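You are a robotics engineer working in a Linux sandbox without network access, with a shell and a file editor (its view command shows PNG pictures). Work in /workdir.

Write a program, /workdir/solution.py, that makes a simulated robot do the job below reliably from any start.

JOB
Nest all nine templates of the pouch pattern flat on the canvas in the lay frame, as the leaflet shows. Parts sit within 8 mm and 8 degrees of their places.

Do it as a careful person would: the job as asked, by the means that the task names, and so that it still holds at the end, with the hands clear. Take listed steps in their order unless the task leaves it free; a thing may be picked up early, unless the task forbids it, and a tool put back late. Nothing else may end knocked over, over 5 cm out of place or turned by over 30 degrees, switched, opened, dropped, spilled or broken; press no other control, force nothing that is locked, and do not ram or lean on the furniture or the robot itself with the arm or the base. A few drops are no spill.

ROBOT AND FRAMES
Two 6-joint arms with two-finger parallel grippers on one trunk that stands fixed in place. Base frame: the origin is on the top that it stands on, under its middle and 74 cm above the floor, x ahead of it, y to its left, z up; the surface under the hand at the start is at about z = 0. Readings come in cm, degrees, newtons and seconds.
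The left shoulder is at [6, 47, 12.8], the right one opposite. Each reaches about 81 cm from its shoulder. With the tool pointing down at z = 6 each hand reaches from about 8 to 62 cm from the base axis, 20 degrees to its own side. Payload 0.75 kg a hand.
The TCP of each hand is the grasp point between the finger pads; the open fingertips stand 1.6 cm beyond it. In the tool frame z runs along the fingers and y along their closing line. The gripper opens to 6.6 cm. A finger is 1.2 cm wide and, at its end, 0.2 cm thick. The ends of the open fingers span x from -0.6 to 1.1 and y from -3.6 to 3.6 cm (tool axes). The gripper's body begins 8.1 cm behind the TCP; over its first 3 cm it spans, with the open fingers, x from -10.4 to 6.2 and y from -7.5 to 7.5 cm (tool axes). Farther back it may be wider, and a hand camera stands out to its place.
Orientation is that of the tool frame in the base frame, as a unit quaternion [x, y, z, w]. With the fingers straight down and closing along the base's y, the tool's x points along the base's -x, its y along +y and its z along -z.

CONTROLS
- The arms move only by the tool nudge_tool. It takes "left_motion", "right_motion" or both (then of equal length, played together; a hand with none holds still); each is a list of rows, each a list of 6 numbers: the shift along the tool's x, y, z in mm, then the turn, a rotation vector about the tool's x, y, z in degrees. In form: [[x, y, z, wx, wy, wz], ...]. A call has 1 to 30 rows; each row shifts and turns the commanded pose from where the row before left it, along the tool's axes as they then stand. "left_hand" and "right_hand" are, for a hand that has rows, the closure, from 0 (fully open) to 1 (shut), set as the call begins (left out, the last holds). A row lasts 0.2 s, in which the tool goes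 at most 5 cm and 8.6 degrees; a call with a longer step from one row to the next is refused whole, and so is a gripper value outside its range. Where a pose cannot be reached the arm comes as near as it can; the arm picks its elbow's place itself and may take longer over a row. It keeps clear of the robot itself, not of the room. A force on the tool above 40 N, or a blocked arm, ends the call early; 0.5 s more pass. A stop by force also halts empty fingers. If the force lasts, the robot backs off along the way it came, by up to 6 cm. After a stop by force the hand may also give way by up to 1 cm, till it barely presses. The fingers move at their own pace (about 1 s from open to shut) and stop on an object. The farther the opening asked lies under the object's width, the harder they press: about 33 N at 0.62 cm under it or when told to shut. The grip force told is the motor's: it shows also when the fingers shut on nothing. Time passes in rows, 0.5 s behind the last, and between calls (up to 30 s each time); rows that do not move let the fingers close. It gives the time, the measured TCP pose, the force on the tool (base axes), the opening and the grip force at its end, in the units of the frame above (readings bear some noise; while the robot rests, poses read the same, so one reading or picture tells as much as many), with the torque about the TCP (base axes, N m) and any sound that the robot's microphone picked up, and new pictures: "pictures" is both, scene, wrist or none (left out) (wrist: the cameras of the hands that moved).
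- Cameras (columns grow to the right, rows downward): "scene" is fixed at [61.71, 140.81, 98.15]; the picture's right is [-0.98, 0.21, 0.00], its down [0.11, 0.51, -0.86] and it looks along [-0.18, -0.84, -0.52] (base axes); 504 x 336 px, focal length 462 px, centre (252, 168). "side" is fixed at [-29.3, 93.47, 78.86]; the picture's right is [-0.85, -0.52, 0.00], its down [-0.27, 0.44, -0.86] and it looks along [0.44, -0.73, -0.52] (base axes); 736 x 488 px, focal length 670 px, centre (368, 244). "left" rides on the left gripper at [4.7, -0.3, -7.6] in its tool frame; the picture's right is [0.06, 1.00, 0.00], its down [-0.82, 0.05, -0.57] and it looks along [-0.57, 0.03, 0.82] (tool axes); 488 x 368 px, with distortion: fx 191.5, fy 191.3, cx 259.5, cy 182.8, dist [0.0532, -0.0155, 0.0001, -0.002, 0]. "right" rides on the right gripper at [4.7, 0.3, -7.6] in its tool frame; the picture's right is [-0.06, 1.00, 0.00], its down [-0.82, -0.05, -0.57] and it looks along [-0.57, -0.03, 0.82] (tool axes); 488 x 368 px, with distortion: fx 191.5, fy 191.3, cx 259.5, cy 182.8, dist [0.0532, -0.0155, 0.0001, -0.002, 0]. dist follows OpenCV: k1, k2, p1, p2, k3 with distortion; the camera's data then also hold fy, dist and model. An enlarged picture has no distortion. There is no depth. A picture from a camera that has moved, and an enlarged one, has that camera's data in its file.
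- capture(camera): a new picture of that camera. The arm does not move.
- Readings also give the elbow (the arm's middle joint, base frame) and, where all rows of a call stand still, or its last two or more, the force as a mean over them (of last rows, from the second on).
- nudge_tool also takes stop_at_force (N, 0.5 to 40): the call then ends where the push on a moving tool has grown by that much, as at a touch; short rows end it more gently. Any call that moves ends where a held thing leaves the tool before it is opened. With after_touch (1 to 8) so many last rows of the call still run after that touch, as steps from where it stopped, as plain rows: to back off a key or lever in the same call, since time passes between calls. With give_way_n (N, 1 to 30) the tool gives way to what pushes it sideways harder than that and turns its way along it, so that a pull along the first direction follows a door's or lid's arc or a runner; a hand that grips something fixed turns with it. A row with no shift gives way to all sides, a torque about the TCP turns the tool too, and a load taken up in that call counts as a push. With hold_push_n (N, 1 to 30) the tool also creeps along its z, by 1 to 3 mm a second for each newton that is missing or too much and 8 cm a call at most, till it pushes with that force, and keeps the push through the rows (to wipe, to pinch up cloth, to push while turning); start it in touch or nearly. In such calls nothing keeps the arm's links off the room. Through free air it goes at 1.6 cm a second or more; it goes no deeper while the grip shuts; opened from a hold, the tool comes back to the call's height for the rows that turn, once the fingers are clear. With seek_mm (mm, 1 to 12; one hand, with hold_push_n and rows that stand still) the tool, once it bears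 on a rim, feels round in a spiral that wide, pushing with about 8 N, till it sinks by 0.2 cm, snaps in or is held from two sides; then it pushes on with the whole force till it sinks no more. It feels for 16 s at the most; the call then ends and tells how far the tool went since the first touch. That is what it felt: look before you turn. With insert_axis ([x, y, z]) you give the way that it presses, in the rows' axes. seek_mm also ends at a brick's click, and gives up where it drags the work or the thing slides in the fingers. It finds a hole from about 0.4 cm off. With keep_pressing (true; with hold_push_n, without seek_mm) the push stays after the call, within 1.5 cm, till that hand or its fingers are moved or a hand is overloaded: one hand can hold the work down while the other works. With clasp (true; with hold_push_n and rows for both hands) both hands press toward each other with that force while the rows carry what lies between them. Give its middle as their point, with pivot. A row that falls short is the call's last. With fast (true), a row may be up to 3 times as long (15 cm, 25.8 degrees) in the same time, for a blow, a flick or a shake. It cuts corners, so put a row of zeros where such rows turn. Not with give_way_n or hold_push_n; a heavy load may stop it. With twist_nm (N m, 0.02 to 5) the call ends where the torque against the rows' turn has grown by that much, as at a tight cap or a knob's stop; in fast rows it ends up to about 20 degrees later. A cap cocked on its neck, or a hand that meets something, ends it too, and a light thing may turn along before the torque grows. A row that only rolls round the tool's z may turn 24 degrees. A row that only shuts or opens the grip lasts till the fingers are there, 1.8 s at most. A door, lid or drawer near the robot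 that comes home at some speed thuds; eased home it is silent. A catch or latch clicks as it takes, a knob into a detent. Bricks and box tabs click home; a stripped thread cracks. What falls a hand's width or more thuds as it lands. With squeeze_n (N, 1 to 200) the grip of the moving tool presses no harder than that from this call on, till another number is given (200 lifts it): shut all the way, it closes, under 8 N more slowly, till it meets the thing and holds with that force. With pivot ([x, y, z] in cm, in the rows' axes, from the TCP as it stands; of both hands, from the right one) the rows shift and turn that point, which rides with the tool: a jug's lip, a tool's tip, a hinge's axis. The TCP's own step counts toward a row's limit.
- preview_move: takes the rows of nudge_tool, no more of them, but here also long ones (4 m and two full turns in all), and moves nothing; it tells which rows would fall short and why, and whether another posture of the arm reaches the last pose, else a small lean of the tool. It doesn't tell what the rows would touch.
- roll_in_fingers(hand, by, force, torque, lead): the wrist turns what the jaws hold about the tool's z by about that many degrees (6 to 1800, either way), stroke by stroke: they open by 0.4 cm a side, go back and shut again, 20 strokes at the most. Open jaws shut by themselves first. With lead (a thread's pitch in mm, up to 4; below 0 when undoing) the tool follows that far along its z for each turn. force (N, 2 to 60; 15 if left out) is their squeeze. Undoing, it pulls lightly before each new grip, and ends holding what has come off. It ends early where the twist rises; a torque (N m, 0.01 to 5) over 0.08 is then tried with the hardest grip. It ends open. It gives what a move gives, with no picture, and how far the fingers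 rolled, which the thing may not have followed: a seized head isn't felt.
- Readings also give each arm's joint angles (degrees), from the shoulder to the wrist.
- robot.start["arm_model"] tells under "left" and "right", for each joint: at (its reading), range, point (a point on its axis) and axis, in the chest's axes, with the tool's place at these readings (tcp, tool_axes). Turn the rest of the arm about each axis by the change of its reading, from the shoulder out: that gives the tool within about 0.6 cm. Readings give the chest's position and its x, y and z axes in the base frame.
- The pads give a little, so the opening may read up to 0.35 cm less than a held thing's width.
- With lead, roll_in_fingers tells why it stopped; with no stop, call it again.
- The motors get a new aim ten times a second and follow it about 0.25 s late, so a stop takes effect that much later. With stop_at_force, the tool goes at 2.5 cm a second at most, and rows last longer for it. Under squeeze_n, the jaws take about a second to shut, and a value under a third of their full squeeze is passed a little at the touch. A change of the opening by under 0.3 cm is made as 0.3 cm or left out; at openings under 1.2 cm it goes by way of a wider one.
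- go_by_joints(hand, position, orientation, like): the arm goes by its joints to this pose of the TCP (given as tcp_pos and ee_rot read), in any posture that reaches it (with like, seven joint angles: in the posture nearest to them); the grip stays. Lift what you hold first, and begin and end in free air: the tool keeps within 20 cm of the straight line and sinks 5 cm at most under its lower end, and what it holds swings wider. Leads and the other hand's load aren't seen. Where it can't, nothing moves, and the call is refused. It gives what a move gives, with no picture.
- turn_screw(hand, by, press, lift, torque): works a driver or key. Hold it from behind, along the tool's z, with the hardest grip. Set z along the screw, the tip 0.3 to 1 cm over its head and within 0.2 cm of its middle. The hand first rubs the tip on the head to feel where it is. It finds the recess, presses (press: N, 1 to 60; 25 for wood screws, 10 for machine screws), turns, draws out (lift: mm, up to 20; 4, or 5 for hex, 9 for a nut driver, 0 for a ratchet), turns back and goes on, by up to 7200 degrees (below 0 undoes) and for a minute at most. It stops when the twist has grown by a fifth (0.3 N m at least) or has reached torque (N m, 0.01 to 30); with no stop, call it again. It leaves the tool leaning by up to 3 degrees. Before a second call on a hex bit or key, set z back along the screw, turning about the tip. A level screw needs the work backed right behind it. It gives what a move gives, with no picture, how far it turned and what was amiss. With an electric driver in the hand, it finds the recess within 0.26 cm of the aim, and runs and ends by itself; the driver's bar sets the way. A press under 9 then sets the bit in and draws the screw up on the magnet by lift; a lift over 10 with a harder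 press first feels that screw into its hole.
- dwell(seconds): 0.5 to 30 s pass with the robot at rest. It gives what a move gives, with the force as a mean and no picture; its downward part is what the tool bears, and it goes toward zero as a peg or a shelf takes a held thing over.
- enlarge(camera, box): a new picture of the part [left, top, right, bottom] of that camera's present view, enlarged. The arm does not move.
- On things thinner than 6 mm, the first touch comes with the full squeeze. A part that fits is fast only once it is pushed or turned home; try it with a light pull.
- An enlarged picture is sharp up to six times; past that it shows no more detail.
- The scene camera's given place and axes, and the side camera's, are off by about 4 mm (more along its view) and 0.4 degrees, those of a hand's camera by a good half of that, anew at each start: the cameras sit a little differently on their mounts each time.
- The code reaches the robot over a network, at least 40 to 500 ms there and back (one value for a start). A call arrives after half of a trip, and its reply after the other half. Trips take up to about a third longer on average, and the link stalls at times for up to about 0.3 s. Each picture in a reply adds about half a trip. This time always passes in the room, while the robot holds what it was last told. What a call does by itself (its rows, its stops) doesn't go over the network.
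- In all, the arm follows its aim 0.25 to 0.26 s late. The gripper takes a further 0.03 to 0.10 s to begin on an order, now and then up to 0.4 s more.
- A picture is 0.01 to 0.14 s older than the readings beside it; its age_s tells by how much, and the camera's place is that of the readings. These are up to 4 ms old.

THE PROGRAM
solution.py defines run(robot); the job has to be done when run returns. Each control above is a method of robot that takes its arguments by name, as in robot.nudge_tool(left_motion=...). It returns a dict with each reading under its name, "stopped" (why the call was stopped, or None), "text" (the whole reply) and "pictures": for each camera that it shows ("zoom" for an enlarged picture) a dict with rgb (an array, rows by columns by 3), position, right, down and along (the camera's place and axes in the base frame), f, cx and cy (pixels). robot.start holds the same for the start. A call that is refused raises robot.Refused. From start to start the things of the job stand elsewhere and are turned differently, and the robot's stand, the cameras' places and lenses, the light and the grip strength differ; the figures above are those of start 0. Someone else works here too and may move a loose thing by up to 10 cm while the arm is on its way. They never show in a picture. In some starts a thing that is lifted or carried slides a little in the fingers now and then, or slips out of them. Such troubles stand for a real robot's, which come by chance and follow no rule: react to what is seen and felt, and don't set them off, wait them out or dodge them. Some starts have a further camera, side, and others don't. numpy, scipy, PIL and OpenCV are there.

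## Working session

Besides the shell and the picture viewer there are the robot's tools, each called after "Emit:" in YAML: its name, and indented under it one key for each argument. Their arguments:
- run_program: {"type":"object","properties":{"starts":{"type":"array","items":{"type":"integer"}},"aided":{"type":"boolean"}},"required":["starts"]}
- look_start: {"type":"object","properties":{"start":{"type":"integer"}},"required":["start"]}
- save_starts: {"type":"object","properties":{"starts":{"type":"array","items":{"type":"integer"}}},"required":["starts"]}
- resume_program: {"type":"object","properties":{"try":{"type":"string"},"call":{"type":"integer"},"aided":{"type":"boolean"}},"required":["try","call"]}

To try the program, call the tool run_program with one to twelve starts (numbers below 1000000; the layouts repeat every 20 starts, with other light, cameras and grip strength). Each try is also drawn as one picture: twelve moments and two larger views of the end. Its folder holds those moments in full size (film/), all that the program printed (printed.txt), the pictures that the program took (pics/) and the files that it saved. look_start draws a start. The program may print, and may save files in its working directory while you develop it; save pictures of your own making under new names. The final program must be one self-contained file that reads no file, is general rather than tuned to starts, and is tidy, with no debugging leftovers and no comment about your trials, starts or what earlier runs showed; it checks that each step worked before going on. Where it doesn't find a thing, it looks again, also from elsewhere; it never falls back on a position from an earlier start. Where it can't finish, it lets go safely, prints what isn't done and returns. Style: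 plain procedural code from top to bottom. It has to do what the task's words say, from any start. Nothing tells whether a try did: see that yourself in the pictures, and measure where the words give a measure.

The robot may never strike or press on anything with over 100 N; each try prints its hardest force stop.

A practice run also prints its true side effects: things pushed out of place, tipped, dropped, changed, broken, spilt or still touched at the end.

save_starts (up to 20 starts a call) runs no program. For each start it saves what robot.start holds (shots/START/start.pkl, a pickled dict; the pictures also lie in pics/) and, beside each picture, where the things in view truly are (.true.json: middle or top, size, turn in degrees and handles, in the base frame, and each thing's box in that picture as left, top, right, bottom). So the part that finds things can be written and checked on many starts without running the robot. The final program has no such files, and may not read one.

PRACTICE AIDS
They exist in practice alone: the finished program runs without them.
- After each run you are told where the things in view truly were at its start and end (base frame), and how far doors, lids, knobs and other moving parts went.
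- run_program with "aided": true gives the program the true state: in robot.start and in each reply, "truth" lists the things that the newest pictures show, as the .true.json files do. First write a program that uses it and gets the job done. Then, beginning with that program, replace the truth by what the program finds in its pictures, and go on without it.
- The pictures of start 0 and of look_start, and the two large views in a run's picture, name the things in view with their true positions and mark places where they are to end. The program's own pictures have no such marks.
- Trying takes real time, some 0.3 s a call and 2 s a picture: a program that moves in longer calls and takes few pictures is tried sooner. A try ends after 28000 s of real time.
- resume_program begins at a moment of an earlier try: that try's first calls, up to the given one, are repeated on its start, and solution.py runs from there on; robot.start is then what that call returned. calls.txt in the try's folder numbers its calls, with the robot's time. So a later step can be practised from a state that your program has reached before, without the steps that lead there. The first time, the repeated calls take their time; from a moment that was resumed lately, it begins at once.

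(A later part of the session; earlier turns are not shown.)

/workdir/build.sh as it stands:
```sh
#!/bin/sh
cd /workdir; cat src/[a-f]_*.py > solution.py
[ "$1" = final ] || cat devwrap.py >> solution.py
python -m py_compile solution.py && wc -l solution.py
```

```bash
cd /workdir && cat src/f_*.py devwrap.py; cat tr.sh seg.sh chk.py
```

```text
# -------------------------------------------------------------------- looking

MIDDLE = [[110, 0, 410, 228]]
WIDE = [[50, 0, 460, 310]]
HALVES = [[10, 0, 270, 198], [228, 0, 488, 198]]
# Points on the table to search round: the boards and the frame, then the rest.
SEARCH = [(36, 37), (36, -31), (34, 4), (36, 25), (36, -20), (34, -4), (36, 48), (36, -43), (24, 30), (24, -30),
          (48, 30), (48, -30), (22, 12), (22, -12), (44, 12), (44, -12), (30, 58), (30, -56), (48, 48), (48, -46)]
calibrated, confirmed = set(), set()


def zoom(robot, hand, box):
    return robot.enlarge(camera=hand, box=box)["pictures"]["zoom"]


def measure_all(views, names):
    """Measure things: sure fits first, which narrow the search for the rest. Gives those found and those missing."""
    found, missing = set(), set()
    pairs = sorted(((len(showing(view, name)[0]), i, name) for i, view in enumerate(views) for name in names), reverse=True)
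    for final in (False, True):
        for pair in list(pairs):
            _, i, name = pair
            result = fit(views[i], name)
            if result and result[0] >= ((.85 if result[1] else .7) if final else .93):
                absorb(*result[2])
                found.add(name)
                pairs.remove(pair)
            elif result and final and in_view(views[i], name) > .25:
                missing.add(name)
    return found, missing - found


def look(robot, hand, boxes):
    """Bring the filter up to date from a hand's camera, and forget what is no longer there."""
    if held(hand):
        loosen(held(hand), spread(.02, .02, .2, .2))
    views = [make_view(hand, zoom(robot, hand, box)) for box in boxes]
    found, missing = measure_all(views, things())
    if missing - set(holder) and not found - set(holder):
        loosen(hand, spread(.5, .5, 2, 2))
        again, missing = measure_all(views, missing)
        found |= again
    for covariance in (spread(.3, 0, 0, 4), spread(.3, .2, 4, 5)):
        for name in missing:
            loosen(name, covariance)
        again, missing = measure_all(views, missing)
        found |= again
    for name in missing - set(holder):
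        forget(name)
    confirmed.update(name for name in found if any(knob_shows(view, name, seen_from(view, name)[0]) for view in views))
    return views, found


def search(robot, x, y, height, hands=HANDS):
    """Look at a point on the table with the hand that sees it best, and find what is missing there."""
    _, goal, hand = min(((*viewpoint(hand, x, y, height), hand) for hand in hands if not held(hand)),
                        key=lambda option: option[0] - y * SIDE[option[2]] / 100)
    make_room(robot, hand)
    travel(robot, hand, goal, 0)
    if hand not in calibrated:
        if opening[hand] < 6.3 or not fit_mount(make_view(hand, zoom(robot, hand, MIDDLE[0]), False)):
            return
        calibrated.add(hand)
    find_missing(look(robot, hand, MIDDLE if height > 26 else WIDE)[0])


def find_missing(views):
    for view in views:
        for name in ("frame", *LAY):
            if name not in pose:
                discover(view, name, name in last_seen)


def survey(robot):
    """Find every thing that is missing: where it was last, then all over, then all over from lower down."""
    missing = [name for name in ("frame", *LAY) if name not in pose]
    points = [(*last_seen[name][:2, 3], 22) for name in missing if name in last_seen]
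    points += [(x, y, height if abs(y) > 15 else 23) for height in (29, 20) for x, y in SEARCH]
    for point in points:
        if len(things()) == len(LAY) + 1:
            return
        search(robot, *point)


# ------------------------------------------------------------ taking and laying

NARROW, LET_GO = .42, .52
moves, taken_from = [], {}


def misfit(hand, goal):
    """How far (cm) the tool, or a corner of what it holds, is from where the goal puts it."""
    points = load_of(hand) if held(hand) else 3 * np.vstack([np.eye(3)[:2], -np.eye(3)[:2]])
    return norm((carry(tool(hand), points) - carry(goal, points)) * (1, 1, .7), axis=1).max()


def settle(robot, hand, goal, tolerance, closure=None, learn=True):
    """Go straight to a pose, and correct by the readings till it is reached."""
    for _ in range(4):
        follow(robot, hand, line(tool(hand), goal), closure, learn)
        if misfit(hand, goal) < tolerance:
            return


def approach(robot, hand, name, grasp):
    """Bring the open fingers round a template's knob."""
    planned = pose[name]
    make_room(robot, hand)
    travel(robot, hand, shift(z=HOVER + 2) @ planned @ grasp, 0)
    find_missing(look(robot, hand, WIDE)[0])
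    for lift, tolerance in ((3, .3), (0, .16)):
        for _ in range(4):
            moved = unscrew(inv(planned) @ pose[name])
            if norm(moved[:3]) > 3 or norm(moved[3:]) > 15 * DEG:
                raise Setback(f"the {name} has moved")
            settle(robot, hand, shift(z=lift) @ pose[name] @ grasp, tolerance / 1.5, NARROW)
            found = look(robot, hand, MIDDLE)[1]
            if name in found and misfit(hand, shift(z=lift) @ pose[name] @ grasp) < tolerance:
                break
        if misfit(hand, shift(z=lift) @ pose[name] @ grasp) > 2 * tolerance:
            raise Setback(f"the fingers did not get to the knob of the {name}")


def grip(robot, hand, name):
    confirmed.clear()
    work_fingers(robot, hand, 1)
    if not 1.35 < opening[hand] < 2:
        work_fingers(robot, hand, NARROW)
        forget(name)
        raise Setback(f"the fingers missed the knob of the {name}")
    taken_from[hand] = pose[name]
    if "frame" in pose and name not in lodgers():
        homes.setdefault(name, pose[name])
    believe(name, inv(tool(hand)) @ pose[name], spread(.12, .1, 1, 1.5))
    holder[name] = hand


def bring(robot, hand, name, target, tolerance, learn=True):
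    """Move the held template to a pose in the frame and look. Gives how far off it is."""
    settle(robot, hand, pose["frame"] @ target @ inv(pose[name]), tolerance, learn=learn)
    for other in lodgers(name) if heights(name).min() < .6 else ():
        loosen(other, spread(.04, 0, 0, .3))
    found = look(robot, hand, HALVES)[1]
    if name not in found:
        raise Setback(f"the {name} does not show in the fingers")
    return misfit(hand, pose["frame"] @ target @ inv(pose[name]))


def corner_tolerance(name):
    return .11 + .005 * norm(OUTLINE[kind(name)], axis=1).max()


def lower(robot, hand, name, rest):
    """Carry the held template over and lower it where it has most room."""
    follow(robot, hand, line(tool(hand), raised(tool(hand), SAFE_HEIGHT)))
    travel(robot, hand, pose["frame"] @ shift(z=HOVER) @ entry_pose(name, rest)[0] @ inv(pose[name]))
    loosen(name, spread(.05, .05, .7, .7))
    look(robot, hand, WIDE)
    for _ in range(8):
        entry, room = entry_pose(name, rest)
        if room < .05:
            raise Setback(f"there is no room for the {name}")
        off = bring(robot, hand, name, shift(z=1) @ entry, np.clip(room / 3, .08, .2))
        if off > .35 or clearance(name) < min(room / 2.5, .3):
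            continue
        bring(robot, hand, name, shift(z=.12) @ entry, corner_tolerance(name), False)
        if is_down(name):
            return
    raise Setback(f"the {name} did not go down")


def is_down(name):
    """Whether a held template is too low to be on a neighbour or a rail, or well clear of them."""
    return clearance(name) > -.1 and heights(name).max() < (.6 if clearance(name) > .4 else .34)


def slide(robot, hand, name, rest):
    """Slide the held template over the canvas to rest, let go, and look at it from above."""
    tolerance = corner_tolerance(name)
    for _ in range(4):
        off = bring(robot, hand, name, shift(z=.06) @ rest, tolerance * .75, False)
        if off < tolerance or min(clearance(name), 1 - off) > .4:
            break
    if not is_down(name):
        raise Setback(f"the {name} does not lie flat")
    x, y = where(name)[:2, 3]
    laid = shift(x, y, CANVAS + THICKNESS, yaw_of(where(name)))
    work_fingers(robot, hand, LET_GO)
    del holder[name]
    believe(name, laid, spread(.25, .03, .2, 1.5))
    confirmed.clear()
    follow(robot, hand, line(tool(hand), shift(z=HOVER) @ tool(hand)))
    search(robot, *(pose["frame"] @ shift(*rest[:2, 3] * .8))[:2, 3], 15, [hand])


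def set_down(robot, hand, name, spot):
    """Put the held template on a spot where nothing else lies, and let go."""
    follow(robot, hand, line(tool(hand), raised(tool(hand), SAFE_HEIGHT)))
    travel(robot, hand, shift(z=HOVER) @ spot @ inv(pose[name]))
    look(robot, hand, WIDE)
    for lift in (1.5, -.15):
        settle(robot, hand, shift(z=lift) @ spot @ inv(pose[name]), .3, learn=lift > 0)
    work_fingers(robot, hand, LET_GO)
    forget(name)
    follow(robot, hand, line(tool(hand), shift(z=HOVER) @ tool(hand)))


# -------------------------------------------------------------------- the job

def in_place(name):
    if name not in pose or "frame" not in pose or name in holder:
        return False
    off = inv(place_of(name)) @ in_frame(name)
    turn = abs(wrap(2 * yaw_of(off)) / 2 if name in SAME_BOTH_WAYS else yaw_of(off))
    return norm(off[:2, 3]) < .6 and turn < 5 and heights(name).max() < FLAT


def nearly_home(name):
    """Whether a template lies flat so near its place that it only has to be slid there."""
    off = inv(place_of(name)) @ in_frame(name)
    return norm(off[:2, 3]) < 1.2 and abs(yaw_of(off)) < 10 and heights(name).max() < FLAT


def intruder(name):
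    """The template that takes most of the room which another should have, and how much."""
    others, rest, still = lodgers(name), resting_pose(name), np.zeros((1, 2))
    ideal = gaps(name, rest, still, {other: resting_pose(other) for other in others})[0, 2:]
    taken = np.minimum(ideal, .4) - gaps(name, rest, still)[0, 2:]
    return max(zip(taken, others), default=(0, None))[::-1]


def next_move():
    """The template to move next and the plan for it.

    Within the earliest open step, one that waits in the frame goes first, then
    one that will have to wait there. What is in its way goes before it.
    """
    due = [name for name in LAY if not in_place(name)]
    plans = {name: plan(name) for name in due if LAY[name][3] == LAY[due[0]][3]}
    name = max(plans, key=lambda name: (name in lodgers(), plans[name][4] is not None and plans[name][0]))
    tight = entry_pose(name, resting_pose(name))[1] < .17
    for other in sorted(lodgers(), key=lambda other: -heights(other).max()):
        if heights(other).max() > FLAT and (other != name or tight):
            return other, plan_aside(other)
    other, taken = intruder(name)
    if tight and taken > .12 and not nearly_home(other):
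        return other, plan_aside(other)
    if tight and taken > .12 and moves.count(other) < 4:
        return other, plan(other)
    return name, plans[name]


def lay(robot, hand, name, rest, only_slide):
    """Lay the held template in the frame; after a setback, look round and try once more."""
    try:
        if not only_slide:
            lower(robot, hand, name, rest)
        slide(robot, hand, name, rest)
    except Setback:
        if not held(hand):
            raise
        follow(robot, hand, line(tool(hand), raised(tool(hand), SAFE_HEIGHT)))
        survey(robot)
        lower(robot, hand, name, rest)
        slide(robot, hand, name, rest)


def move_next(robot):
    name, (cost, hand, grasp, turn, spot) = next_move()
    if cost > 150:
        raise Setback(f"the {name} is out of reach")
    if turn:
        turn_round(name)
        grasp = shift(yaw=turn) @ grasp
    failures.append((hand, name, yaw_of(grasp)))
    seemed_off = not in_place(name)
    approach(robot, hand, name, grasp)
    if not (seemed_off and in_place(name)):
        only_slide = spot is None and nearly_home(name)
        grip(robot, hand, name)
        moves.append(name)
        if spot is None or (abs(spot[:2, 3]) < FRAME_INNER).all():
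            lay(robot, hand, name, resting_pose(name) if spot is None else spot, only_slide)
        else:
            set_down(robot, hand, name, pose["frame"] @ spot)
    failures.pop()


def inspect(robot):
    """Look at each template that has not been seen since a hand last let go."""
    for height in (16, 20):
        for name in LAY:
            if name not in confirmed:
                search(robot, *pose[name][:2, 3], height)


def empty_hands(robot):
    """Put back what a hand still holds, where it took it."""
    for hand in HANDS:
        if held(hand):
            set_down(robot, hand, held(hand), taken_from[hand])


def run(robot):
    for hand in HANDS:
        believe(hand, np.eye(4), spread(.5, .5, 2.5, 3))
        loosen(hand + " arm", np.diag(np.square(np.array([1, .7, 1, 2, 2, 0]) * DEG)))
        mount[hand] = nominal_mount(hand)
    note(robot.start)
    for hand in HANDS:
        jump(robot, hand, parking(hand), reading[hand])
    for _ in range(45):
        try:
            empty_hands(robot)
            survey(robot)
            if len(things()) <= len(LAY):
                break
            if not moves:
                choose_frame_end()
            if all(map(in_place, LAY)):
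                inspect(robot)
                if all(map(in_place, LAY)):
                    break
            else:
                move_next(robot)
        except Setback as setback:
            print(setback)
    for _ in range(3):
        try:
            empty_hands(robot)
            for hand in HANDS:
                travel(robot, hand, parking(hand), 0)
            break
        except Setback as setback:
            print(setback)
    undone = [name for name in LAY if not in_place(name)]
    print("Not done: " + ", ".join(undone) if undone else "All nine templates lie in their places.")


# ---- development wrapper
import pickle, time, traceback, builtins
_T=[]; _S=[]; _n=[0]; _t=[0]
def _log(*a): _T.append(f'{_n[0]} {_t[0]:.0f}s '+' '.join(str(x) for x in a))
np.set_printoptions(precision=2,suppress=True,linewidth=250)
def _nice(T):
    v=unscrew(T); return np.r_[v[:3],v[3:]/DEG]
class _R:
    def __init__(s,r): s.r=r; s.start=r.start; s.Refused=r.Refused
    def __getattr__(s,k):
        def f(**kw):
            _n[0]+=1; r=getattr(s.r,k)(**kw); _t[0]=r.get('t',_t[0])
            if k=='enlarge':
                p=r['pictures']['zoom']
                _S.append(('pic',_n[0],kw,{a:p[a] for a in('f','cx','cy')},pickle.loads(pickle.dumps(dict(pose=dict(pose),joint_offsets=joint_offsets,holder=holder,mount=mount,reading=reading,opening=opening,doubt=doubt.astype(np.float32))))))
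            else:
                _S.append(('move',_n[0],{a:b for a,b in r.items() if a not in('pictures','text','truth')},dict(command)))
                if r['stopped'] or 'out of reach' in r['text']: _log('STOP',r['stopped'],r['text'][-260:].replace('\n','; '))
            return r
        return f
def _wrap(name,before=None,after=None):
    f=globals()[name]
    def g(*a,**k):
        b=before(*a,**k) if before else None
        r=f(*a,**k)
        if after: after(b,r,*a,**k)
        return r
    globals()[name]=g
_fits=[]
_wrap('fit',after=lambda b,r,v,n,*a: r and not a and _fits.append(f'{n[:2]}{n[-1] if n[-1] in "12" else ""}{r[0]*100:.0f}'+'w'*int(r[1])))
def _alook(b,r,robot,h,boxes):
    _log('  look',h[0],'d',_nice(inv(b)@pose[h]),*_fits); _fits.clear()
_wrap('look',lambda robot,h,boxes:pose[h].copy(),_alook)
_wrap('discover',after=lambda b,r,v,n,rough: r and _log('found',n,_nice(pose[n])))
_wrap('forget',lambda n:_log('FORGET',n))
_wrap('search',lambda robot,*a:_log('search',np.array(a[:3])))
_wrap('approach',lambda robot,h,n,g:_log('PICK',h,n,'pitch',round(np.degrees(np.arcsin(np.clip(-g[2,0],-1,1)))),'head',round(yaw_of(g))))
_wrap('grip',after=lambda b,r,robot,h,n:_log('  held',opening[h]))
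_wrap('lower',lambda robot,h,n,s:_log('LOWER',n,'' if s is rests.get(n) else 'aside'))
_wrap('set_down',lambda robot,h,n,s:_log('SETDOWN',n))
_wrap('slide',lambda robot,h,n,s:_log('SLIDE',n),lambda b,r,robot,h,n,s:n in pose and 'frame' in pose and _log('  LAID',n,_nice(inv(s)@in_frame(n))))
_wrap('settle',lambda *a,**k:_n[0],lambda b,r,robot,h,g,tol,*a,**k:_log('  settle',_n[0]-b,f'{misfit(h,g):.2f}/{tol:.2f}'))
_wrap('bring',after=lambda b,r,robot,h,n,t,*a,**k:_log(f'  bring z{t[2,3]-LAID:.2f} off {r:.2f}',_nice(inv(t)@in_frame(n)),f'gap {gaps(n,in_frame(n),np.zeros((1,2))).min():.2f} h {heights(n).min():.2f} {heights(n).max():.2f}'))
_P=[]
def print(*a):
    _log('PRINT',*a); _P.append(str(a))
    if _P.count(str(a))<3: builtins.print(*a)
    if _P.count(str(a))>4: raise RuntimeError('repeated setback')
_run=run
def run(robot):
    try: _run(_R(robot))
    except Exception: _log(traceback.format_exc()); builtins.print(traceback.format_exc()[-200:])
    finally:
        for n in LAY:
            if n in pose and 'frame' in pose: _log('END',n,_nice(inv(place_of(n))@in_frame(n)))
        open('trace.txt','w').write('\n'.join(_T)+'\n'); pickle.dump(_S,open('log.pkl','wb'))
#!/bin/sh
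# brief trace of runs
for r in "$@"; do echo "== $r"; grep "PICK\|PRINT\|FORGET\|SETD\|STOP\|Error" $r/trace.txt | sed 's/ [0-9]*s / /; s/PICK left/L/; s/PICK right/R/; s/ pitch /:/; s/ head .*//; s/FORGET/-/; s/PRINT/!/' | cut -c1-110 | tr '\n' ';'; echo; done
#!/bin/sh
awk -v a=$2 -v b=$3 '$1>=a && $1<=b' runs/$1/trace.txt | grep -v "found${4:+\|$4}" | sed 's/ [0-9]*s / /; s/  */ /g; s/\b0\././g' | cut -c1-130
# stdin lines: start: frame x y yaw; gusset; tab; side; face; body; side; flap; sole; pocket (x y yaw each)
import sys,numpy as np
P=[(-2.9,8.1,0),(12.1-.03,8.1,0),None,(-5.6,1.4,0),(5.2,1.4,0),None,(-9.5,-6.7,0),(2,-6.7,0),(11.5,-6.7,0)]
S=[(-12.53,1.4,0),(12.53,1.4,180)]; N='gusset tab side face body side flap sole pocket'.split()
for line in sys.stdin:
    if ':' not in line: continue
    k,r=line.split(':'); v=np.array(r.replace(';',' ').split(),float).reshape(10,3); best=None
    for fl in (0,180):
        a=np.radians(v[0,2]+fl); R=np.array([[np.cos(a),np.sin(a)],[-np.sin(a),np.cos(a)]]); E=[]
        for n,p,t in zip(N,P,v[1:]):
            xy=R@(t[:2]-v[0,:2]); p=p or S[int(xy[0]>0)]; m=180 if n in('gusset','sole') else 360
            E.append((np.hypot(*(xy-p[:2])),abs((t[2]-v[0,2]-fl-p[2]+m/2)%m-m/2)))
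        E=np.array(E)
        if best is None or E[:,0].max()<best[:,0].max(): best=E
    print(k,'worst %.1f mm (%s), %.0f deg'%(best[:,0].max()*10,N[best[:,0].argmax()],best[:,1].max()))
```

```bash
cd /workdir && ./build.sh && mkdir -p src_v3 && cp src/*.py src_v3/
```

```text
1428 solution.py
```

Emit:
run_program:
  starts: [6,7,9,11,17,30,32,33,36,38,39]

```text
start 6: the program ran to its end; ended at 798 s after 359 calls; force stops 0; side effects: none; picture: runs/015_start6/film.png
truly, at the start (base frame, cm): lay frame middle [35.2, 7.3, 1.0], turned -89.0 degrees; gusset template middle [33.5, 47.0, 2.1], turned -2.0 degrees; tab template middle [17.1, -29.9, 2.1], turned 33.0 degrees; side template middle [27.6, -32.8, 2.1], turned -103.0 degrees; face panel template middle [42.9, 35.7, 2.1], turned 88.0 degrees; body panel template middle [37.5, -24.3, 2.1], turned -103.0 degrees; side template middle [16.9, -18.2, 2.1], turned -13.0 degrees; flap template middle [32.0, 36.0, 2.1], turned 88.0 degrees; sole panel template middle [26.8, -21.4, 2.1], turned -103.0 degrees; pocket template middle [23.1, 34.8, 2.1], turned 12.0 degrees; pouch fittings board middle [27.3, -25.5, 0.6], turned -103.0 degrees; pouch leaflet middle [61.5, 3.2, 13.3], turned -91.0 degrees; pouch parts board middle [33.3, 39.5, 0.6], turned -92.0 degrees
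truly, at the end (base frame, cm): lay frame middle [35.2, 7.3, 1.0], turned -89.0 degrees; gusset template middle [43.3, 10.5, 2.6], turned 91.0 degrees; tab template middle [43.7, -4.8, 2.6], turned -88.0 degrees; side template middle [36.5, 20.0, 2.6], turned -89.0 degrees; face panel template middle [36.7, 13.3, 2.6], turned -89.0 degrees; body panel template middle [36.9, 2.0, 2.6], turned -89.0 degrees; side template middle [37.1, -5.3, 2.6], turned 91.0 degrees; flap template middle [28.3, 16.6, 2.6], turned -89.0 degrees; sole panel template middle [28.6, 5.0, 2.6], turned -89.0 degrees; pocket template middle [28.8, -4.4, 2.6], turned -89.0 degrees; pouch parts board middle [33.3, 39.5, 0.6], turned -92.0 degrees; pouch fittings board middle [27.3, -25.5, 0.6], turned -103.0 degrees
All nine templates lie in their places.

start 7: the program ran to its end; ended at 672 s after 341 calls; force stops 0; side effects: none; picture: runs/015_start7/film.png
truly, at the start (base frame, cm): lay frame middle [35.0, 7.1, 1.0], turned 86.0 degrees; gusset template middle [37.4, 48.4, 2.1], turned -9.0 degrees; tab template middle [28.8, -37.1, 2.1], turned -170.0 degrees; side template middle [43.5, -35.3, 2.1], turned -89.0 degrees; face panel template middle [45.3, 36.1, 2.1], turned 81.0 degrees; body panel template middle [51.0, -24.6, 2.1], turned -89.0 degrees; side template middle [29.5, -23.8, 2.1], turned 1.0 degrees; flap template middle [34.5, 37.8, 2.1], turned 81.0 degrees; sole panel template middle [39.9, -24.5, 2.1], turned -89.0 degrees; pocket template middle [25.8, 43.0, 2.1], turned 152.0 degrees; pouch fittings board middle [41.4, -28.3, 0.6], turned -89.0 degrees; pouch leaflet middle [67.0, 6.6, 13.3], turned -89.0 degrees; pouch parts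 board middle [36.2, 41.0, 0.6], turned -99.0 degrees
truly, at the end (base frame, cm): lay frame middle [35.0, 7.1, 1.0], turned 86.0 degrees; gusset template middle [43.5, 9.5, 2.6], turned 86.0 degrees; tab template middle [42.4, -5.6, 2.6], turned -94.0 degrees; side template middle [35.8, -5.6, 2.6], turned 86.0 degrees; face panel template middle [37.2, 12.7, 2.6], turned -94.0 degrees; body panel template middle [36.1, 1.7, 2.6], turned -94.0 degrees; side template middle [37.5, 19.5, 2.6], turned -94.0 degrees; flap template middle [29.1, 16.9, 2.6], turned -94.0 degrees; sole panel template middle [28.2, 5.4, 2.6], turned -94.0 degrees; pocket template middle [27.5, -4.1, 2.6], turned -94.0 degrees; pouch parts board middle [36.2, 41.0, 0.6], turned -99.0 degrees; pouch fittings board middle [41.4, -28.3, 0.6], turned -89.0 degrees
the side 1 is not where it was
All nine templates lie in their places.

start 9: the program ran to its end; ended at 690 s after 342 calls; force stops 0; side effects: none; picture: runs/015_start9/film.png
truly, at the start (base frame, cm): lay frame middle [38.3, 1.2, 1.0], turned 89.0 degrees; gusset template middle [34.5, 39.2, 2.1], turned 3.0 degrees; tab template middle [26.3, -34.4, 2.1], turned -13.0 degrees; side template middle [37.7, -37.7, 2.1], turned -99.0 degrees; face panel template middle [44.8, 28.8, 2.1], turned 93.0 degrees; body panel template middle [47.0, -28.5, 2.1], turned -99.0 degrees; side template middle [25.9, -23.9, 2.1], turned -9.0 degrees; flap template middle [33.9, 28.1, 2.1], turned 93.0 degrees; sole panel template middle [36.1, -26.4, 2.1], turned -99.0 degrees; pocket template middle [24.2, 27.6, 2.1], turned 3.0 degrees; pouch fittings board middle [36.8, -30.4, 0.6], turned -99.0 degrees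; pouch parts board middle [34.9, 31.7, 0.6], turned -87.0 degrees; pouch leaflet middle [64.3, 15.4, 13.3], turned -90.0 degrees
truly, at the end (base frame, cm): lay frame middle [38.3, 1.2, 1.0], turned 89.0 degrees; gusset template middle [46.6, 4.1, 2.6], turned 89.0 degrees; tab template middle [46.4, -11.1, 2.6], turned -91.0 degrees; side template middle [39.9, 13.7, 2.6], turned -90.0 degrees; face panel template middle [40.0, 6.9, 2.6], turned -91.0 degrees; body panel template middle [39.9, -4.0, 2.6], turned -91.0 degrees; side template middle [39.6, -11.5, 2.6], turned 90.0 degrees; flap template middle [31.6, 10.7, 2.6], turned -91.0 degrees; sole panel template middle [31.7, -0.9, 2.6], turned -90.0 degrees; pocket template middle [31.5, -10.3, 2.6], turned -91.0 degrees; pouch parts board middle [34.9, 31.7, 0.6], turned -87.0 degrees; pouch fittings board middle [36.8, -30.4, 0.6], turned -99.0 degrees; pouch leaflet middle [64.3, 15.4, 13.3], turned -90.0 degrees
the side 2 is not where it was
All nine templates lie in their places.

start 11: the program ran to its end; ended at 765 s after 339 calls; force stops 0; side effects: none; picture: runs/015_start11/film.png
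truly, at the start (base frame, cm): lay frame middle [28.0, 3.9, 1.0], turned -14.0 degrees; gusset template middle [34.2, 48.5, 2.1], turned 2.0 degrees; tab template middle [39.6, -35.5, 2.1], turned -57.0 degrees; side template middle [29.2, -34.0, 2.1], turned -97.0 degrees; face panel template middle [44.2, 37.8, 2.1], turned 92.0 degrees; body panel template middle [38.2, -24.5, 2.1], turned -97.0 degrees; side template middle [17.0, -28.0, 2.1], turned 177.0 degrees; flap template middle [33.3, 37.5, 2.1], turned 92.0 degrees; sole panel template middle [27.3, -22.8, 2.1], turned -97.0 degrees; pocket template middle [23.5, 37.2, 2.1], turned 2.0 degrees; pouch fittings board middle [28.2, -26.7, 0.6], turned -97.0 degrees; pouch parts board middle [34.4, 41.0, 0.6], turned -88.0 degrees
truly, at the end (base frame, cm): lay frame middle [28.0, 3.9, 1.0], turned -14.0 degrees; gusset template middle [28.9, -4.8, 2.6], turned -14.0 degrees; tab template middle [14.0, -1.1, 2.6], turned 165.0 degrees; side template middle [39.9, -0.7, 2.6], turned 166.0 degrees; face panel template middle [33.2, 1.0, 2.6], turned 166.0 degrees; body panel template middle [22.6, 3.6, 2.6], turned 166.0 degrees; side template middle [15.3, 5.4, 2.6], turned -14.0 degrees; flap template middle [38.8, 8.2, 2.6], turned 166.0 degrees; sole panel template middle [27.5, 11.0, 2.6], turned -14.0 degrees; pocket template middle [18.3, 13.2, 2.6], turned 166.0 degrees; pouch parts board middle [34.4, 41.0, 0.6], turned -88.0 degrees; pouch fittings board middle [28.2, -26.7, 0.6], turned -97.0 degrees
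All nine templates lie in their places.

start 17: the program ran to its end; ended at 722 s after 394 calls; force stops 0; side effects: none; picture: runs/015_start17/film.png
truly, at the start (base frame, cm): lay frame middle [37.7, 7.2, 1.0], turned -87.0 degrees; gusset template middle [37.7, 50.7, 2.1], turned -8.0 degrees; tab template middle [17.0, -33.8, 2.1], turned 170.0 degrees; side template middle [31.5, -35.4, 2.1], turned -100.0 degrees; face panel template middle [42.1, 39.3, 2.1], turned 78.0 degrees; body panel template middle [40.9, -26.3, 2.1], turned -100.0 degrees; side template middle [19.9, -21.4, 2.1], turned -10.0 degrees; flap template middle [31.4, 41.6, 2.1], turned 78.0 degrees; sole panel template middle [30.0, -24.1, 2.1], turned -100.0 degrees; pocket template middle [21.1, 46.0, 2.1], turned -85.0 degrees; pouch fittings board middle [30.7, -28.1, 0.6], turned -100.0 degrees; pouch leaflet middle [61.8, 6.3, 13.3], turned -90.0 degrees; pouch parts board middle [33.3, 44.7, 0.6], turned -102.0 degrees
truly, at the end (base frame, cm): lay frame middle [37.7, 7.2, 1.0], turned -87.0 degrees; gusset template middle [45.8, 10.7, 2.6], turned 93.0 degrees; tab template middle [46.6, -4.4, 2.6], turned -86.0 degrees; side template middle [38.7, 20.0, 2.6], turned -87.0 degrees; face panel template middle [39.0, 13.2, 2.6], turned -87.0 degrees; body panel template middle [39.7, 2.2, 2.6], turned -87.0 degrees; side template middle [40.0, -5.4, 2.6], turned 93.0 degrees; flap template middle [30.4, 16.3, 2.6], turned -87.0 degrees; sole panel template middle [31.2, 4.8, 2.6], turned 93.0 degrees; pocket template middle [31.8, -4.8, 2.6], turned -87.0 degrees; pouch parts board middle [33.3, 44.7, 0.6], turned -102.0 degrees; pouch fittings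 board middle [30.7, -28.1, 0.6], turned -100.0 degrees
All nine templates lie in their places.

start 30: the program ran to its end; ended at 688 s after 337 calls; force stops 0; side effects: none; picture: runs/015_start30/film.png
truly, at the start (base frame, cm): lay frame middle [42.3, 1.7, 1.0], turned -95.0 degrees; gusset template middle [36.4, 45.4, 2.1], turned -7.0 degrees; tab template middle [26.6, -38.4, 2.1], turned -138.0 degrees; side template middle [38.7, -37.0, 2.1], turned -86.0 degrees; face panel template middle [44.7, 33.3, 2.1], turned 83.0 degrees; body panel template middle [45.5, -25.8, 2.1], turned -86.0 degrees; side template middle [24.0, -26.2, 2.1], turned 4.0 degrees; flap template middle [33.9, 34.6, 2.1], turned 83.0 degrees; sole panel template middle [34.5, -26.3, 2.1], turned -86.0 degrees; pocket template middle [23.5, 32.3, 2.1], turned 166.0 degrees; pouch fittings board middle [36.2, -30.0, 0.6], turned -86.0 degrees; pouch leaflet middle [67.0, 2.5, 13.3], turned -89.0 degrees; pouch parts board middle [35.5, 37.9, 0.6], turned -97.0 degrees
truly, at the end (base frame, cm): lay frame middle [42.3, 1.7, 1.0], turned -95.0 degrees; gusset template middle [50.7, 3.9, 2.6], turned -95.0 degrees; tab template middle [49.4, -11.1, 2.6], turned -95.0 degrees; side template middle [44.8, 14.2, 2.6], turned -95.0 degrees; face panel template middle [44.4, 7.3, 2.6], turned -95.0 degrees; body panel template middle [43.5, -3.5, 2.6], turned -95.0 degrees; side template middle [42.7, -11.1, 2.6], turned 85.0 degrees; flap template middle [36.3, 11.7, 2.6], turned -95.0 degrees; sole panel template middle [35.4, 0.0, 2.6], turned -94.0 degrees; pocket template middle [34.6, -9.3, 2.6], turned -95.0 degrees; pouch parts board middle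 [35.5, 37.9, 0.6], turned -97.0 degrees; pouch fittings board middle [36.2, -30.0, 0.6], turned -86.0 degrees
the tab is not where it was
All nine templates lie in their places.

start 32: the program ran to its end; ended at 728 s after 383 calls; force stops 0; side effects: none; picture: runs/015_start32/film.png
truly, at the start (base frame, cm): lay frame middle [29.2, 7.0, 1.0], turned 111.0 degrees; gusset template middle [33.6, 50.3, 2.1], turned -9.0 degrees; tab template middle [21.0, -36.2, 2.1], turned -179.0 degrees; side template middle [33.5, -35.9, 2.1], turned -86.0 degrees; face panel template middle [41.4, 37.9, 2.1], turned 81.0 degrees; body panel template middle [40.4, -24.7, 2.1], turned -86.0 degrees; side template middle [18.9, -25.1, 2.1], turned 4.0 degrees; flap template middle [30.7, 39.6, 2.1], turned 81.0 degrees; sole panel template middle [29.3, -25.3, 2.1], turned -86.0 degrees; pocket template middle [20.5, 43.9, 2.1], turned -90.0 degrees; pouch leaflet middle [61.1, 3.6, 13.3], turned -88.0 degrees; pouch fittings board middle [31.0, -29.0, 0.6], turned -86.0 degrees; pouch parts board middle [32.4, 42.9, 0.6], turned -99.0 degrees
truly, at the end (base frame, cm): lay frame middle [29.2, 6.9, 1.0], turned 111.0 degrees; gusset template middle [35.8, 12.7, 2.6], turned 111.0 degrees; tab template middle [41.2, -1.4, 2.6], turned -69.0 degrees; side template middle [26.1, 19.3, 2.6], turned -69.0 degrees; face panel template middle [28.5, 12.9, 2.6], turned -69.0 degrees; body panel template middle [32.6, 2.7, 2.6], turned -69.0 degrees; side template middle [35.2, -4.2, 2.6], turned 111.0 degrees; flap template middle [19.4, 13.4, 2.6], turned -69.0 degrees; sole panel template middle [23.7, 2.5, 2.6], turned 111.0 degrees; pocket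 template middle [27.1, -6.4, 2.6], turned -69.0 degrees; pouch parts board middle [32.4, 42.8, 0.6], turned -99.0 degrees; pouch fittings board middle [31.0, -29.0, 0.6], turned -86.0 degrees
All nine templates lie in their places.

start 33: the program ran to its end; ended at 823 s after 401 calls; force stops 0; side effects: none; picture: runs/015_start33/film.png
truly, at the start (base frame, cm): lay frame middle [35.5, 1.9, 1.0], turned 38.0 degrees; gusset template middle [34.4, 44.5, 2.1], turned -1.0 degrees; tab template middle [31.6, -39.2, 2.1], turned -7.0 degrees; side template middle [45.0, -41.9, 2.1], turned -97.0 degrees; face panel template middle [43.8, 33.2, 2.1], turned 89.0 degrees; body panel template middle [53.9, -32.4, 2.1], turned -97.0 degrees; side template middle [32.8, -28.4, 2.1], turned -7.0 degrees; flap template middle [32.9, 33.5, 2.1], turned 89.0 degrees; sole panel template middle [43.0, -30.6, 2.1], turned -97.0 degrees; pocket template middle [23.1, 33.7, 2.1], turned -1.0 degrees; pouch leaflet middle [67.7, 5.1, 13.3], turned -90.0 degrees; pouch parts board middle [34.2, 37.0, 0.6], turned -91.0 degrees; pouch fittings board middle [43.9, -34.6, 0.6], turned -97.0 degrees
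truly, at the end (base frame, cm): lay frame middle [35.5, 1.9, 1.0], turned 38.0 degrees; gusset template middle [43.0, -2.8, 2.6], turned -142.0 degrees; tab template middle [31.1, -12.0, 2.6], turned -143.0 degrees; side template middle [26.5, -7.1, 2.6], turned 38.0 degrees; face panel template middle [41.1, 4.1, 2.6], turned -142.0 degrees; body panel template middle [32.4, -2.6, 2.6], turned -142.0 degrees; side template middle [46.5, 8.4, 2.6], turned -142.0 degrees; flap template middle [38.8, 12.9, 2.6], turned -142.0 degrees; sole panel template middle [29.7, 5.8, 2.6], turned -142.0 degrees; pocket template middle [22.3, -0.1, 2.6], turned -142.0 degrees; pouch parts board middle [34.2, 37.0, 0.6], turned -91.0 degrees; pouch fittings board middle [43.9, -34.6, 0.6], turned -97.0 degrees
All nine templates lie in their places.

start 36: the program ran to its end; ended at 591 s after 312 calls; force stops 0; side effects: none; picture: runs/015_start36/film.png
truly, at the start (base frame, cm): lay frame middle [28.5, 6.8, 1.0], turned 149.0 degrees; gusset template middle [37.9, 50.7, 2.1], turned 4.0 degrees; tab template middle [20.7, -35.6, 2.1], turned 71.0 degrees; side template middle [35.6, -35.6, 2.1], turned -84.0 degrees; face panel template middle [48.4, 40.5, 2.1], turned 94.0 degrees; body panel template middle [42.1, -24.2, 2.1], turned -84.0 degrees; side template middle [20.6, -25.4, 2.1], turned 6.0 degrees; flap template middle [37.5, 39.7, 2.1], turned 94.0 degrees; sole panel template middle [31.0, -25.2, 2.1], turned -84.0 degrees; pocket template middle [26.5, 36.7, 2.1], turned -48.0 degrees; pouch fittings board middle [32.8, -28.8, 0.6], turned -84.0 degrees; pouch leaflet middle [60.6, 8.4, 13.3], turned -90.0 degrees; pouch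 parts board middle [38.4, 43.2, 0.6], turned -86.0 degrees
truly, at the end (base frame, cm): lay frame middle [28.5, 6.8, 1.0], turned 149.0 degrees; gusset template middle [27.0, -1.9, 2.6], turned 150.0 degrees; tab template middle [13.9, 5.8, 2.6], turned 149.0 degrees; side template middle [38.6, -1.1, 2.6], turned 150.0 degrees; face panel template middle [32.7, 2.4, 2.6], turned 149.0 degrees; body panel template middle [23.2, 8.1, 2.6], turned 149.0 degrees; side template middle [16.8, 11.7, 2.6], turned -30.0 degrees; flap template middle [40.0, 7.8, 2.6], turned 149.0 degrees; sole panel template middle [30.1, 13.5, 2.6], turned -30.0 degrees; pocket template middle [21.9, 18.4, 2.6], turned 149.0 degrees; pouch parts board middle [38.4, 43.2, 0.6], turned -86.0 degrees; pouch fittings board middle [32.8, -28.8, 0.6], turned -84.0 degrees
the right hand was stopped: stopped in row 8 (right hand): the held thing left the tool; the commanded pose is now the measured one
All nine templates lie in their places.

start 38: the program ran to its end; ended at 792 s after 433 calls; force stops 0; side effects: none; picture: runs/015_start38/film.png
truly, at the start (base frame, cm): lay frame middle [33.8, 3.6, 1.0], turned -147.0 degrees; gusset template middle [35.0, 44.5, 2.1], turned -5.0 degrees; tab template middle [28.0, -39.3, 2.1], turned -60.0 degrees; side template middle [40.3, -38.4, 2.1], turned -81.0 degrees; face panel template middle [43.7, 32.7, 2.1], turned 85.0 degrees; body panel template middle [46.3, -26.7, 2.1], turned -81.0 degrees; side template middle [24.9, -28.8, 2.1], turned 9.0 degrees; flap template middle [32.9, 33.7, 2.1], turned 85.0 degrees; sole panel template middle [35.3, -28.1, 2.1], turned -81.0 degrees; pocket template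 middle [23.1, 31.4, 2.1], turned -33.0 degrees; pouch fittings board middle [37.2, -31.7, 0.6], turned -81.0 degrees; pouch leaflet middle [67.8, 3.5, 13.3], turned -90.0 degrees; pouch parts board middle [34.4, 37.1, 0.6], turned -95.0 degrees
truly, at the end (base frame, cm): lay frame middle [33.8, 3.6, 1.0], turned -147.0 degrees; gusset template middle [40.9, -1.7, 2.6], turned -147.0 degrees; tab template middle [28.2, -9.9, 2.6], turned -148.0 degrees; side template middle [45.4, 9.1, 2.6], turned -147.0 degrees; face panel template middle [39.7, 5.3, 2.6], turned -148.0 degrees; body panel template middle [30.4, -0.7, 2.6], turned -147.0 degrees; side template middle [24.1, -4.7, 2.6], turned 33.0 degrees; flap template middle [38.1, 14.4, 2.6], turned -147.0 degrees; sole panel template middle [28.5, 8.0, 2.6], turned -147.0 degrees; pocket template middle [20.5, 2.9, 2.6], turned -147.0 degrees; pouch parts board middle [34.4, 37.1, 0.6], turned -95.0 degrees; pouch fittings board middle [37.2, -31.7, 0.6], turned -81.0 degrees
All nine templates lie in their places.

start 39: the program ran to its end; ended at 879 s after 415 calls; force stops 0; side effects: none; picture: runs/015_start39/film.png
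truly, at the start (base frame, cm): lay frame middle [26.2, 8.5, 1.0], turned 10.0 degrees; gusset template middle [34.5, 48.3, 2.1], turned -4.0 degrees; tab template middle [19.7, -33.4, 2.1], turned -106.0 degrees; side template middle [29.7, -36.4, 2.1], turned -99.0 degrees; face panel template middle [43.5, 36.7, 2.1], turned 86.0 degrees; body panel template middle [39.0, -27.2, 2.1], turned -99.0 degrees; side template middle [18.0, -22.4, 2.1], turned -9.0 degrees; flap template middle [32.6, 37.4, 2.1], turned 86.0 degrees; sole panel template middle [28.1, -25.0, 2.1], turned -99.0 degrees; pocket template middle [22.8, 38.0, 2.1], turned -4.0 degrees; pouch fittings board middle [28.9, -29.0, 0.6], turned -99.0 degrees; pouch leaflet middle [60.8, 4.7, 13.3], turned -92.0 degrees; pouch parts board middle [34.0, 40.8, 0.6], turned -94.0 degrees
truly, at the end (base frame, cm): lay frame middle [26.2, 8.5, 1.0], turned 10.0 degrees; gusset template middle [30.5, 0.9, 2.6], turned 10.0 degrees; tab template middle [15.7, -1.7, 2.6], turned -171.0 degrees; side template middle [39.0, 9.2, 2.6], turned -170.0 degrees; face panel template middle [32.2, 8.0, 2.6], turned -170.0 degrees; body panel template middle [21.4, 6.0, 2.6], turned -170.0 degrees; side template middle [14.1, 4.7, 2.6], turned 10.0 degrees; flap template middle [34.4, 16.8, 2.6], turned -170.0 degrees; sole panel template middle [23.1, 14.8, 2.6], turned 10.0 degrees; pocket template middle [13.6, 13.0, 2.6], turned -170.0 degrees; pouch parts board middle [34.0, 40.8, 0.6], turned -94.0 degrees; pouch fittings board middle [28.9, -29.0, 0.6], turned -99.0 degrees
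the pocket is not where it was
All nine templates lie in their places.
```

```bash
cd /workdir && python chk.py <<E
6: 35.2 7.3 -89; 43.3 10.5 91; 43.7 -4.8 -88; 36.5 20.0 -89; 36.7 13.3 -89; 36.9 2.0 -89; 37.1 -5.3 91; 28.3 16.6 -89; 28.6 5.0 -89; 28.8 -4.4 -89
7: 35.0 7.1 86; 43.5 9.5 86; 42.4 -5.6 -94; 35.8 -5.6 86; 37.2 12.7 -94; 36.1 1.7 -94; 37.5 19.5 -94; 29.1 16.9 -94; 28.2 5.4 -94; 27.5 -4.1 -94
9: 38.3 1.2 89; 46.6 4.1 89; 46.4 -11.1 -91; 39.9 13.7 -90; 40.0 6.9 -91; 39.9 -4.0 -91; 39.6 -11.5 90; 31.6 10.7 -91; 31.7 -0.9 -90; 31.5 -10.3 -91
11: 28.0 3.9 -14; 28.9 -4.8 -14; 14.0 -1.1 165; 39.9 -0.7 166; 33.2 1.0 166; 22.6 3.6 166; 15.3 5.4 -14; 38.8 8.2 166; 27.5 11.0 -14; 18.3 13.2 166
17: 37.7 7.2 -87; 45.8 10.7 93; 46.6 -4.4 -86; 38.7 20.0 -87; 39.0 13.2 -87; 39.7 2.2 -87; 40.0 -5.4 93; 30.4 16.3 -87; 31.2 4.8 93; 31.8 -4.8 -87
30: 42.3 1.7 -95; 50.7 3.9 -95; 49.4 -11.1 -95; 44.8 14.2 -95; 44.4 7.3 -95; 43.5 -3.5 -95; 42.7 -11.1 85; 36.3 11.7 -95; 35.4 0.0 -94; 34.6 -9.3 -95
32: 29.2 6.9 111; 35.8 12.7 111; 41.2 -1.4 -69; 26.1 19.3 -69; 28.5 12.9 -69; 32.6 2.7 -69; 35.2 -4.2 111; 19.4 13.4 -69; 23.7 2.5 111; 27.1 -6.4 -69
33: 35.5 1.9 38; 43.0 -2.8 -142; 31.1 -12.0 -143; 26.5 -7.1 38; 41.1 4.1 -142; 32.4 -2.6 -142; 46.5 8.4 -142; 38.8 12.9 -142; 29.7 5.8 -142; 22.3 -0.1 -142
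36: 28.5 6.8 149; 27.0 -1.9 150; 13.9 5.8 149; 38.6 -1.1 150; 32.7 2.4 149; 23.2 8.1 149; 16.8 11.7 -30; 40.0 7.8 149; 30.1 13.5 -30; 21.9 18.4 149
38: 33.8 3.6 -147; 40.9 -1.7 -147; 28.2 -9.9 -148; 45.4 9.1 -147; 39.7 5.3 -148; 30.4 -0.7 -147; 24.1 -4.7 33; 38.1 14.4 -147; 28.5 8.0 -147; 20.5 2.9 -147
39: 26.2 8.5 10; 30.5 0.9 10; 15.7 -1.7 -171; 39.0 9.2 -170; 32.2 8.0 -170; 21.4 6.0 -170; 14.1 4.7 10; 34.4 16.8 -170; 23.1 14.8 10; 13.6 13.0 -170
E
./tr.sh runs/015_*
```

```text
6 worst 4.3 mm (face), 1 deg
7 worst 4.3 mm (face), 0 deg
9 worst 2.9 mm (body), 1 deg
11 worst 3.3 mm (tab), 1 deg
17 worst 3.9 mm (face), 1 deg
30 worst 3.0 mm (sole), 1 deg
32 worst 2.8 mm (body), 0 deg
33 worst 3.6 mm (face), 1 deg
36 worst 4.3 mm (side), 1 deg
38 worst 4.7 mm (face), 1 deg
39 worst 2.6 mm (face), 1 deg
== runs/015_start11
15 L gusset:-8;46 R tab:0;86 R side 1:16;116 L face:-15;147 R side 2:0;180 R body:-8;210 L pocket:-8;252 R sole:16;299 L flap:0;339 ! All nine templates lie in their places.;
== runs/015_start17
16 L gusset:-8;46 R tab:-15;78 R side 1:0;106 L side 1:8;140 L face:-8;178 R side 2:0;213 R body:-15;244 L pocket:8;297 R sole:-15;342 L flap:0;394 ! All nine templates lie in their places.;
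== runs/015_start30
15 L gusset:-23;43 R tab:-8;48 - tab;48 ! the tab is not where it was;51 R tab:8;84 R side 1:-8;109 L side 1:-8;142 L face:-8;170 R side 2:0;202 R body:-15;232 L pocket:-23;269 R sole:-8;301 L flap:0;337 ! All nine templates lie in their places.;
== runs/015_start32
15 L gusset:0;43 L gusset:0;74 R tab:-15;104 R side 1:0;132 L side 1:0;161 L face:-8;194 R side 2:0;226 R body:-8;263 L pocket:-15;316 R sole:0;345 L flap:0;383 ! All nine templates lie in their places.;
== runs/015_start33
12 L gusset:-23;38 R tab:0;72 R side 1:0;105 L side 1:-8;135 L face:-15;165 R side 2:0;205 R body:-8;265 L pocket:-8;297 R sole:-15;364 L flap:0;401 ! All nine templates lie in their places.;
== runs/015_start36
15 L gusset:-8;43 R tab:8;69 R side 1:8;96 L face:-15;131 R side 2:16;163 R body:-15;172 STOP stopped in row 8 (right hand): the held thing left the tool; the commanded pose is now the measured o;172 - body;173 ! the right hand was stopped: stopped in row 8 (right hand): the held thing left the tool; the commanded p;175 R body:16;207 L pocket:0;241 R sole:24;272 L flap:0;312 ! All nine templates lie in their places.;
== runs/015_start38
15 L gusset:-15;105 R tab:0;135 R side 1:0;168 L side 1:-8;198 L face:-15;233 R side 2:0;269 R body:0;300 L pocket:0;334 R sole:-15;385 L flap:0;433 ! All nine templates lie in their places.;
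== runs/015_start39
27 L gusset:-8;58 R gusset:8;82 R tab:-8;110 R side 1:0;141 L side 1:0;169 L face:-15;211 R side 2:0;238 R body:-8;276 L pocket:-8;281 - pocket;281 ! the pocket is not where it was;285 L pocket:8;318 R sole:24;376 L flap:0;415 ! All nine templates lie in their places.;
== runs/015_start6
15 L gusset:-8;50 R tab:8;85 R side 1:0;115 L side 1:0;144 L face:0;177 R side 2:0;208 R body:-15;247 L pocket:-8;286 R sole:-8;323 L flap:0;359 ! All nine templates lie in their places.;
== runs/015_start7
15 L gusset:-8;46 R tab:-8;78 R side 1:0;83 - side 1;83 ! the side 1 is not where it was;86 R side 1:0;114 L side 1:-8;144 L face:-8;175 R side 2:0;207 R body:8;235 L pocket:-8;268 R sole:-8;305 L flap:0;341 ! All nine templates lie in their places.;
== runs/015_start9
15 L gusset:-15;46 R tab:-8;92 R side 1:8;120 L side 1:0;148 L face:0;175 R side 2:0;180 - side 2;180 ! the side 2 is not where it was;183 R side 2:0;221 R body:-8;248 L pocket:-23;279 R sole:0;309 L flap:0;342 ! All nine templates lie in their places.;
```

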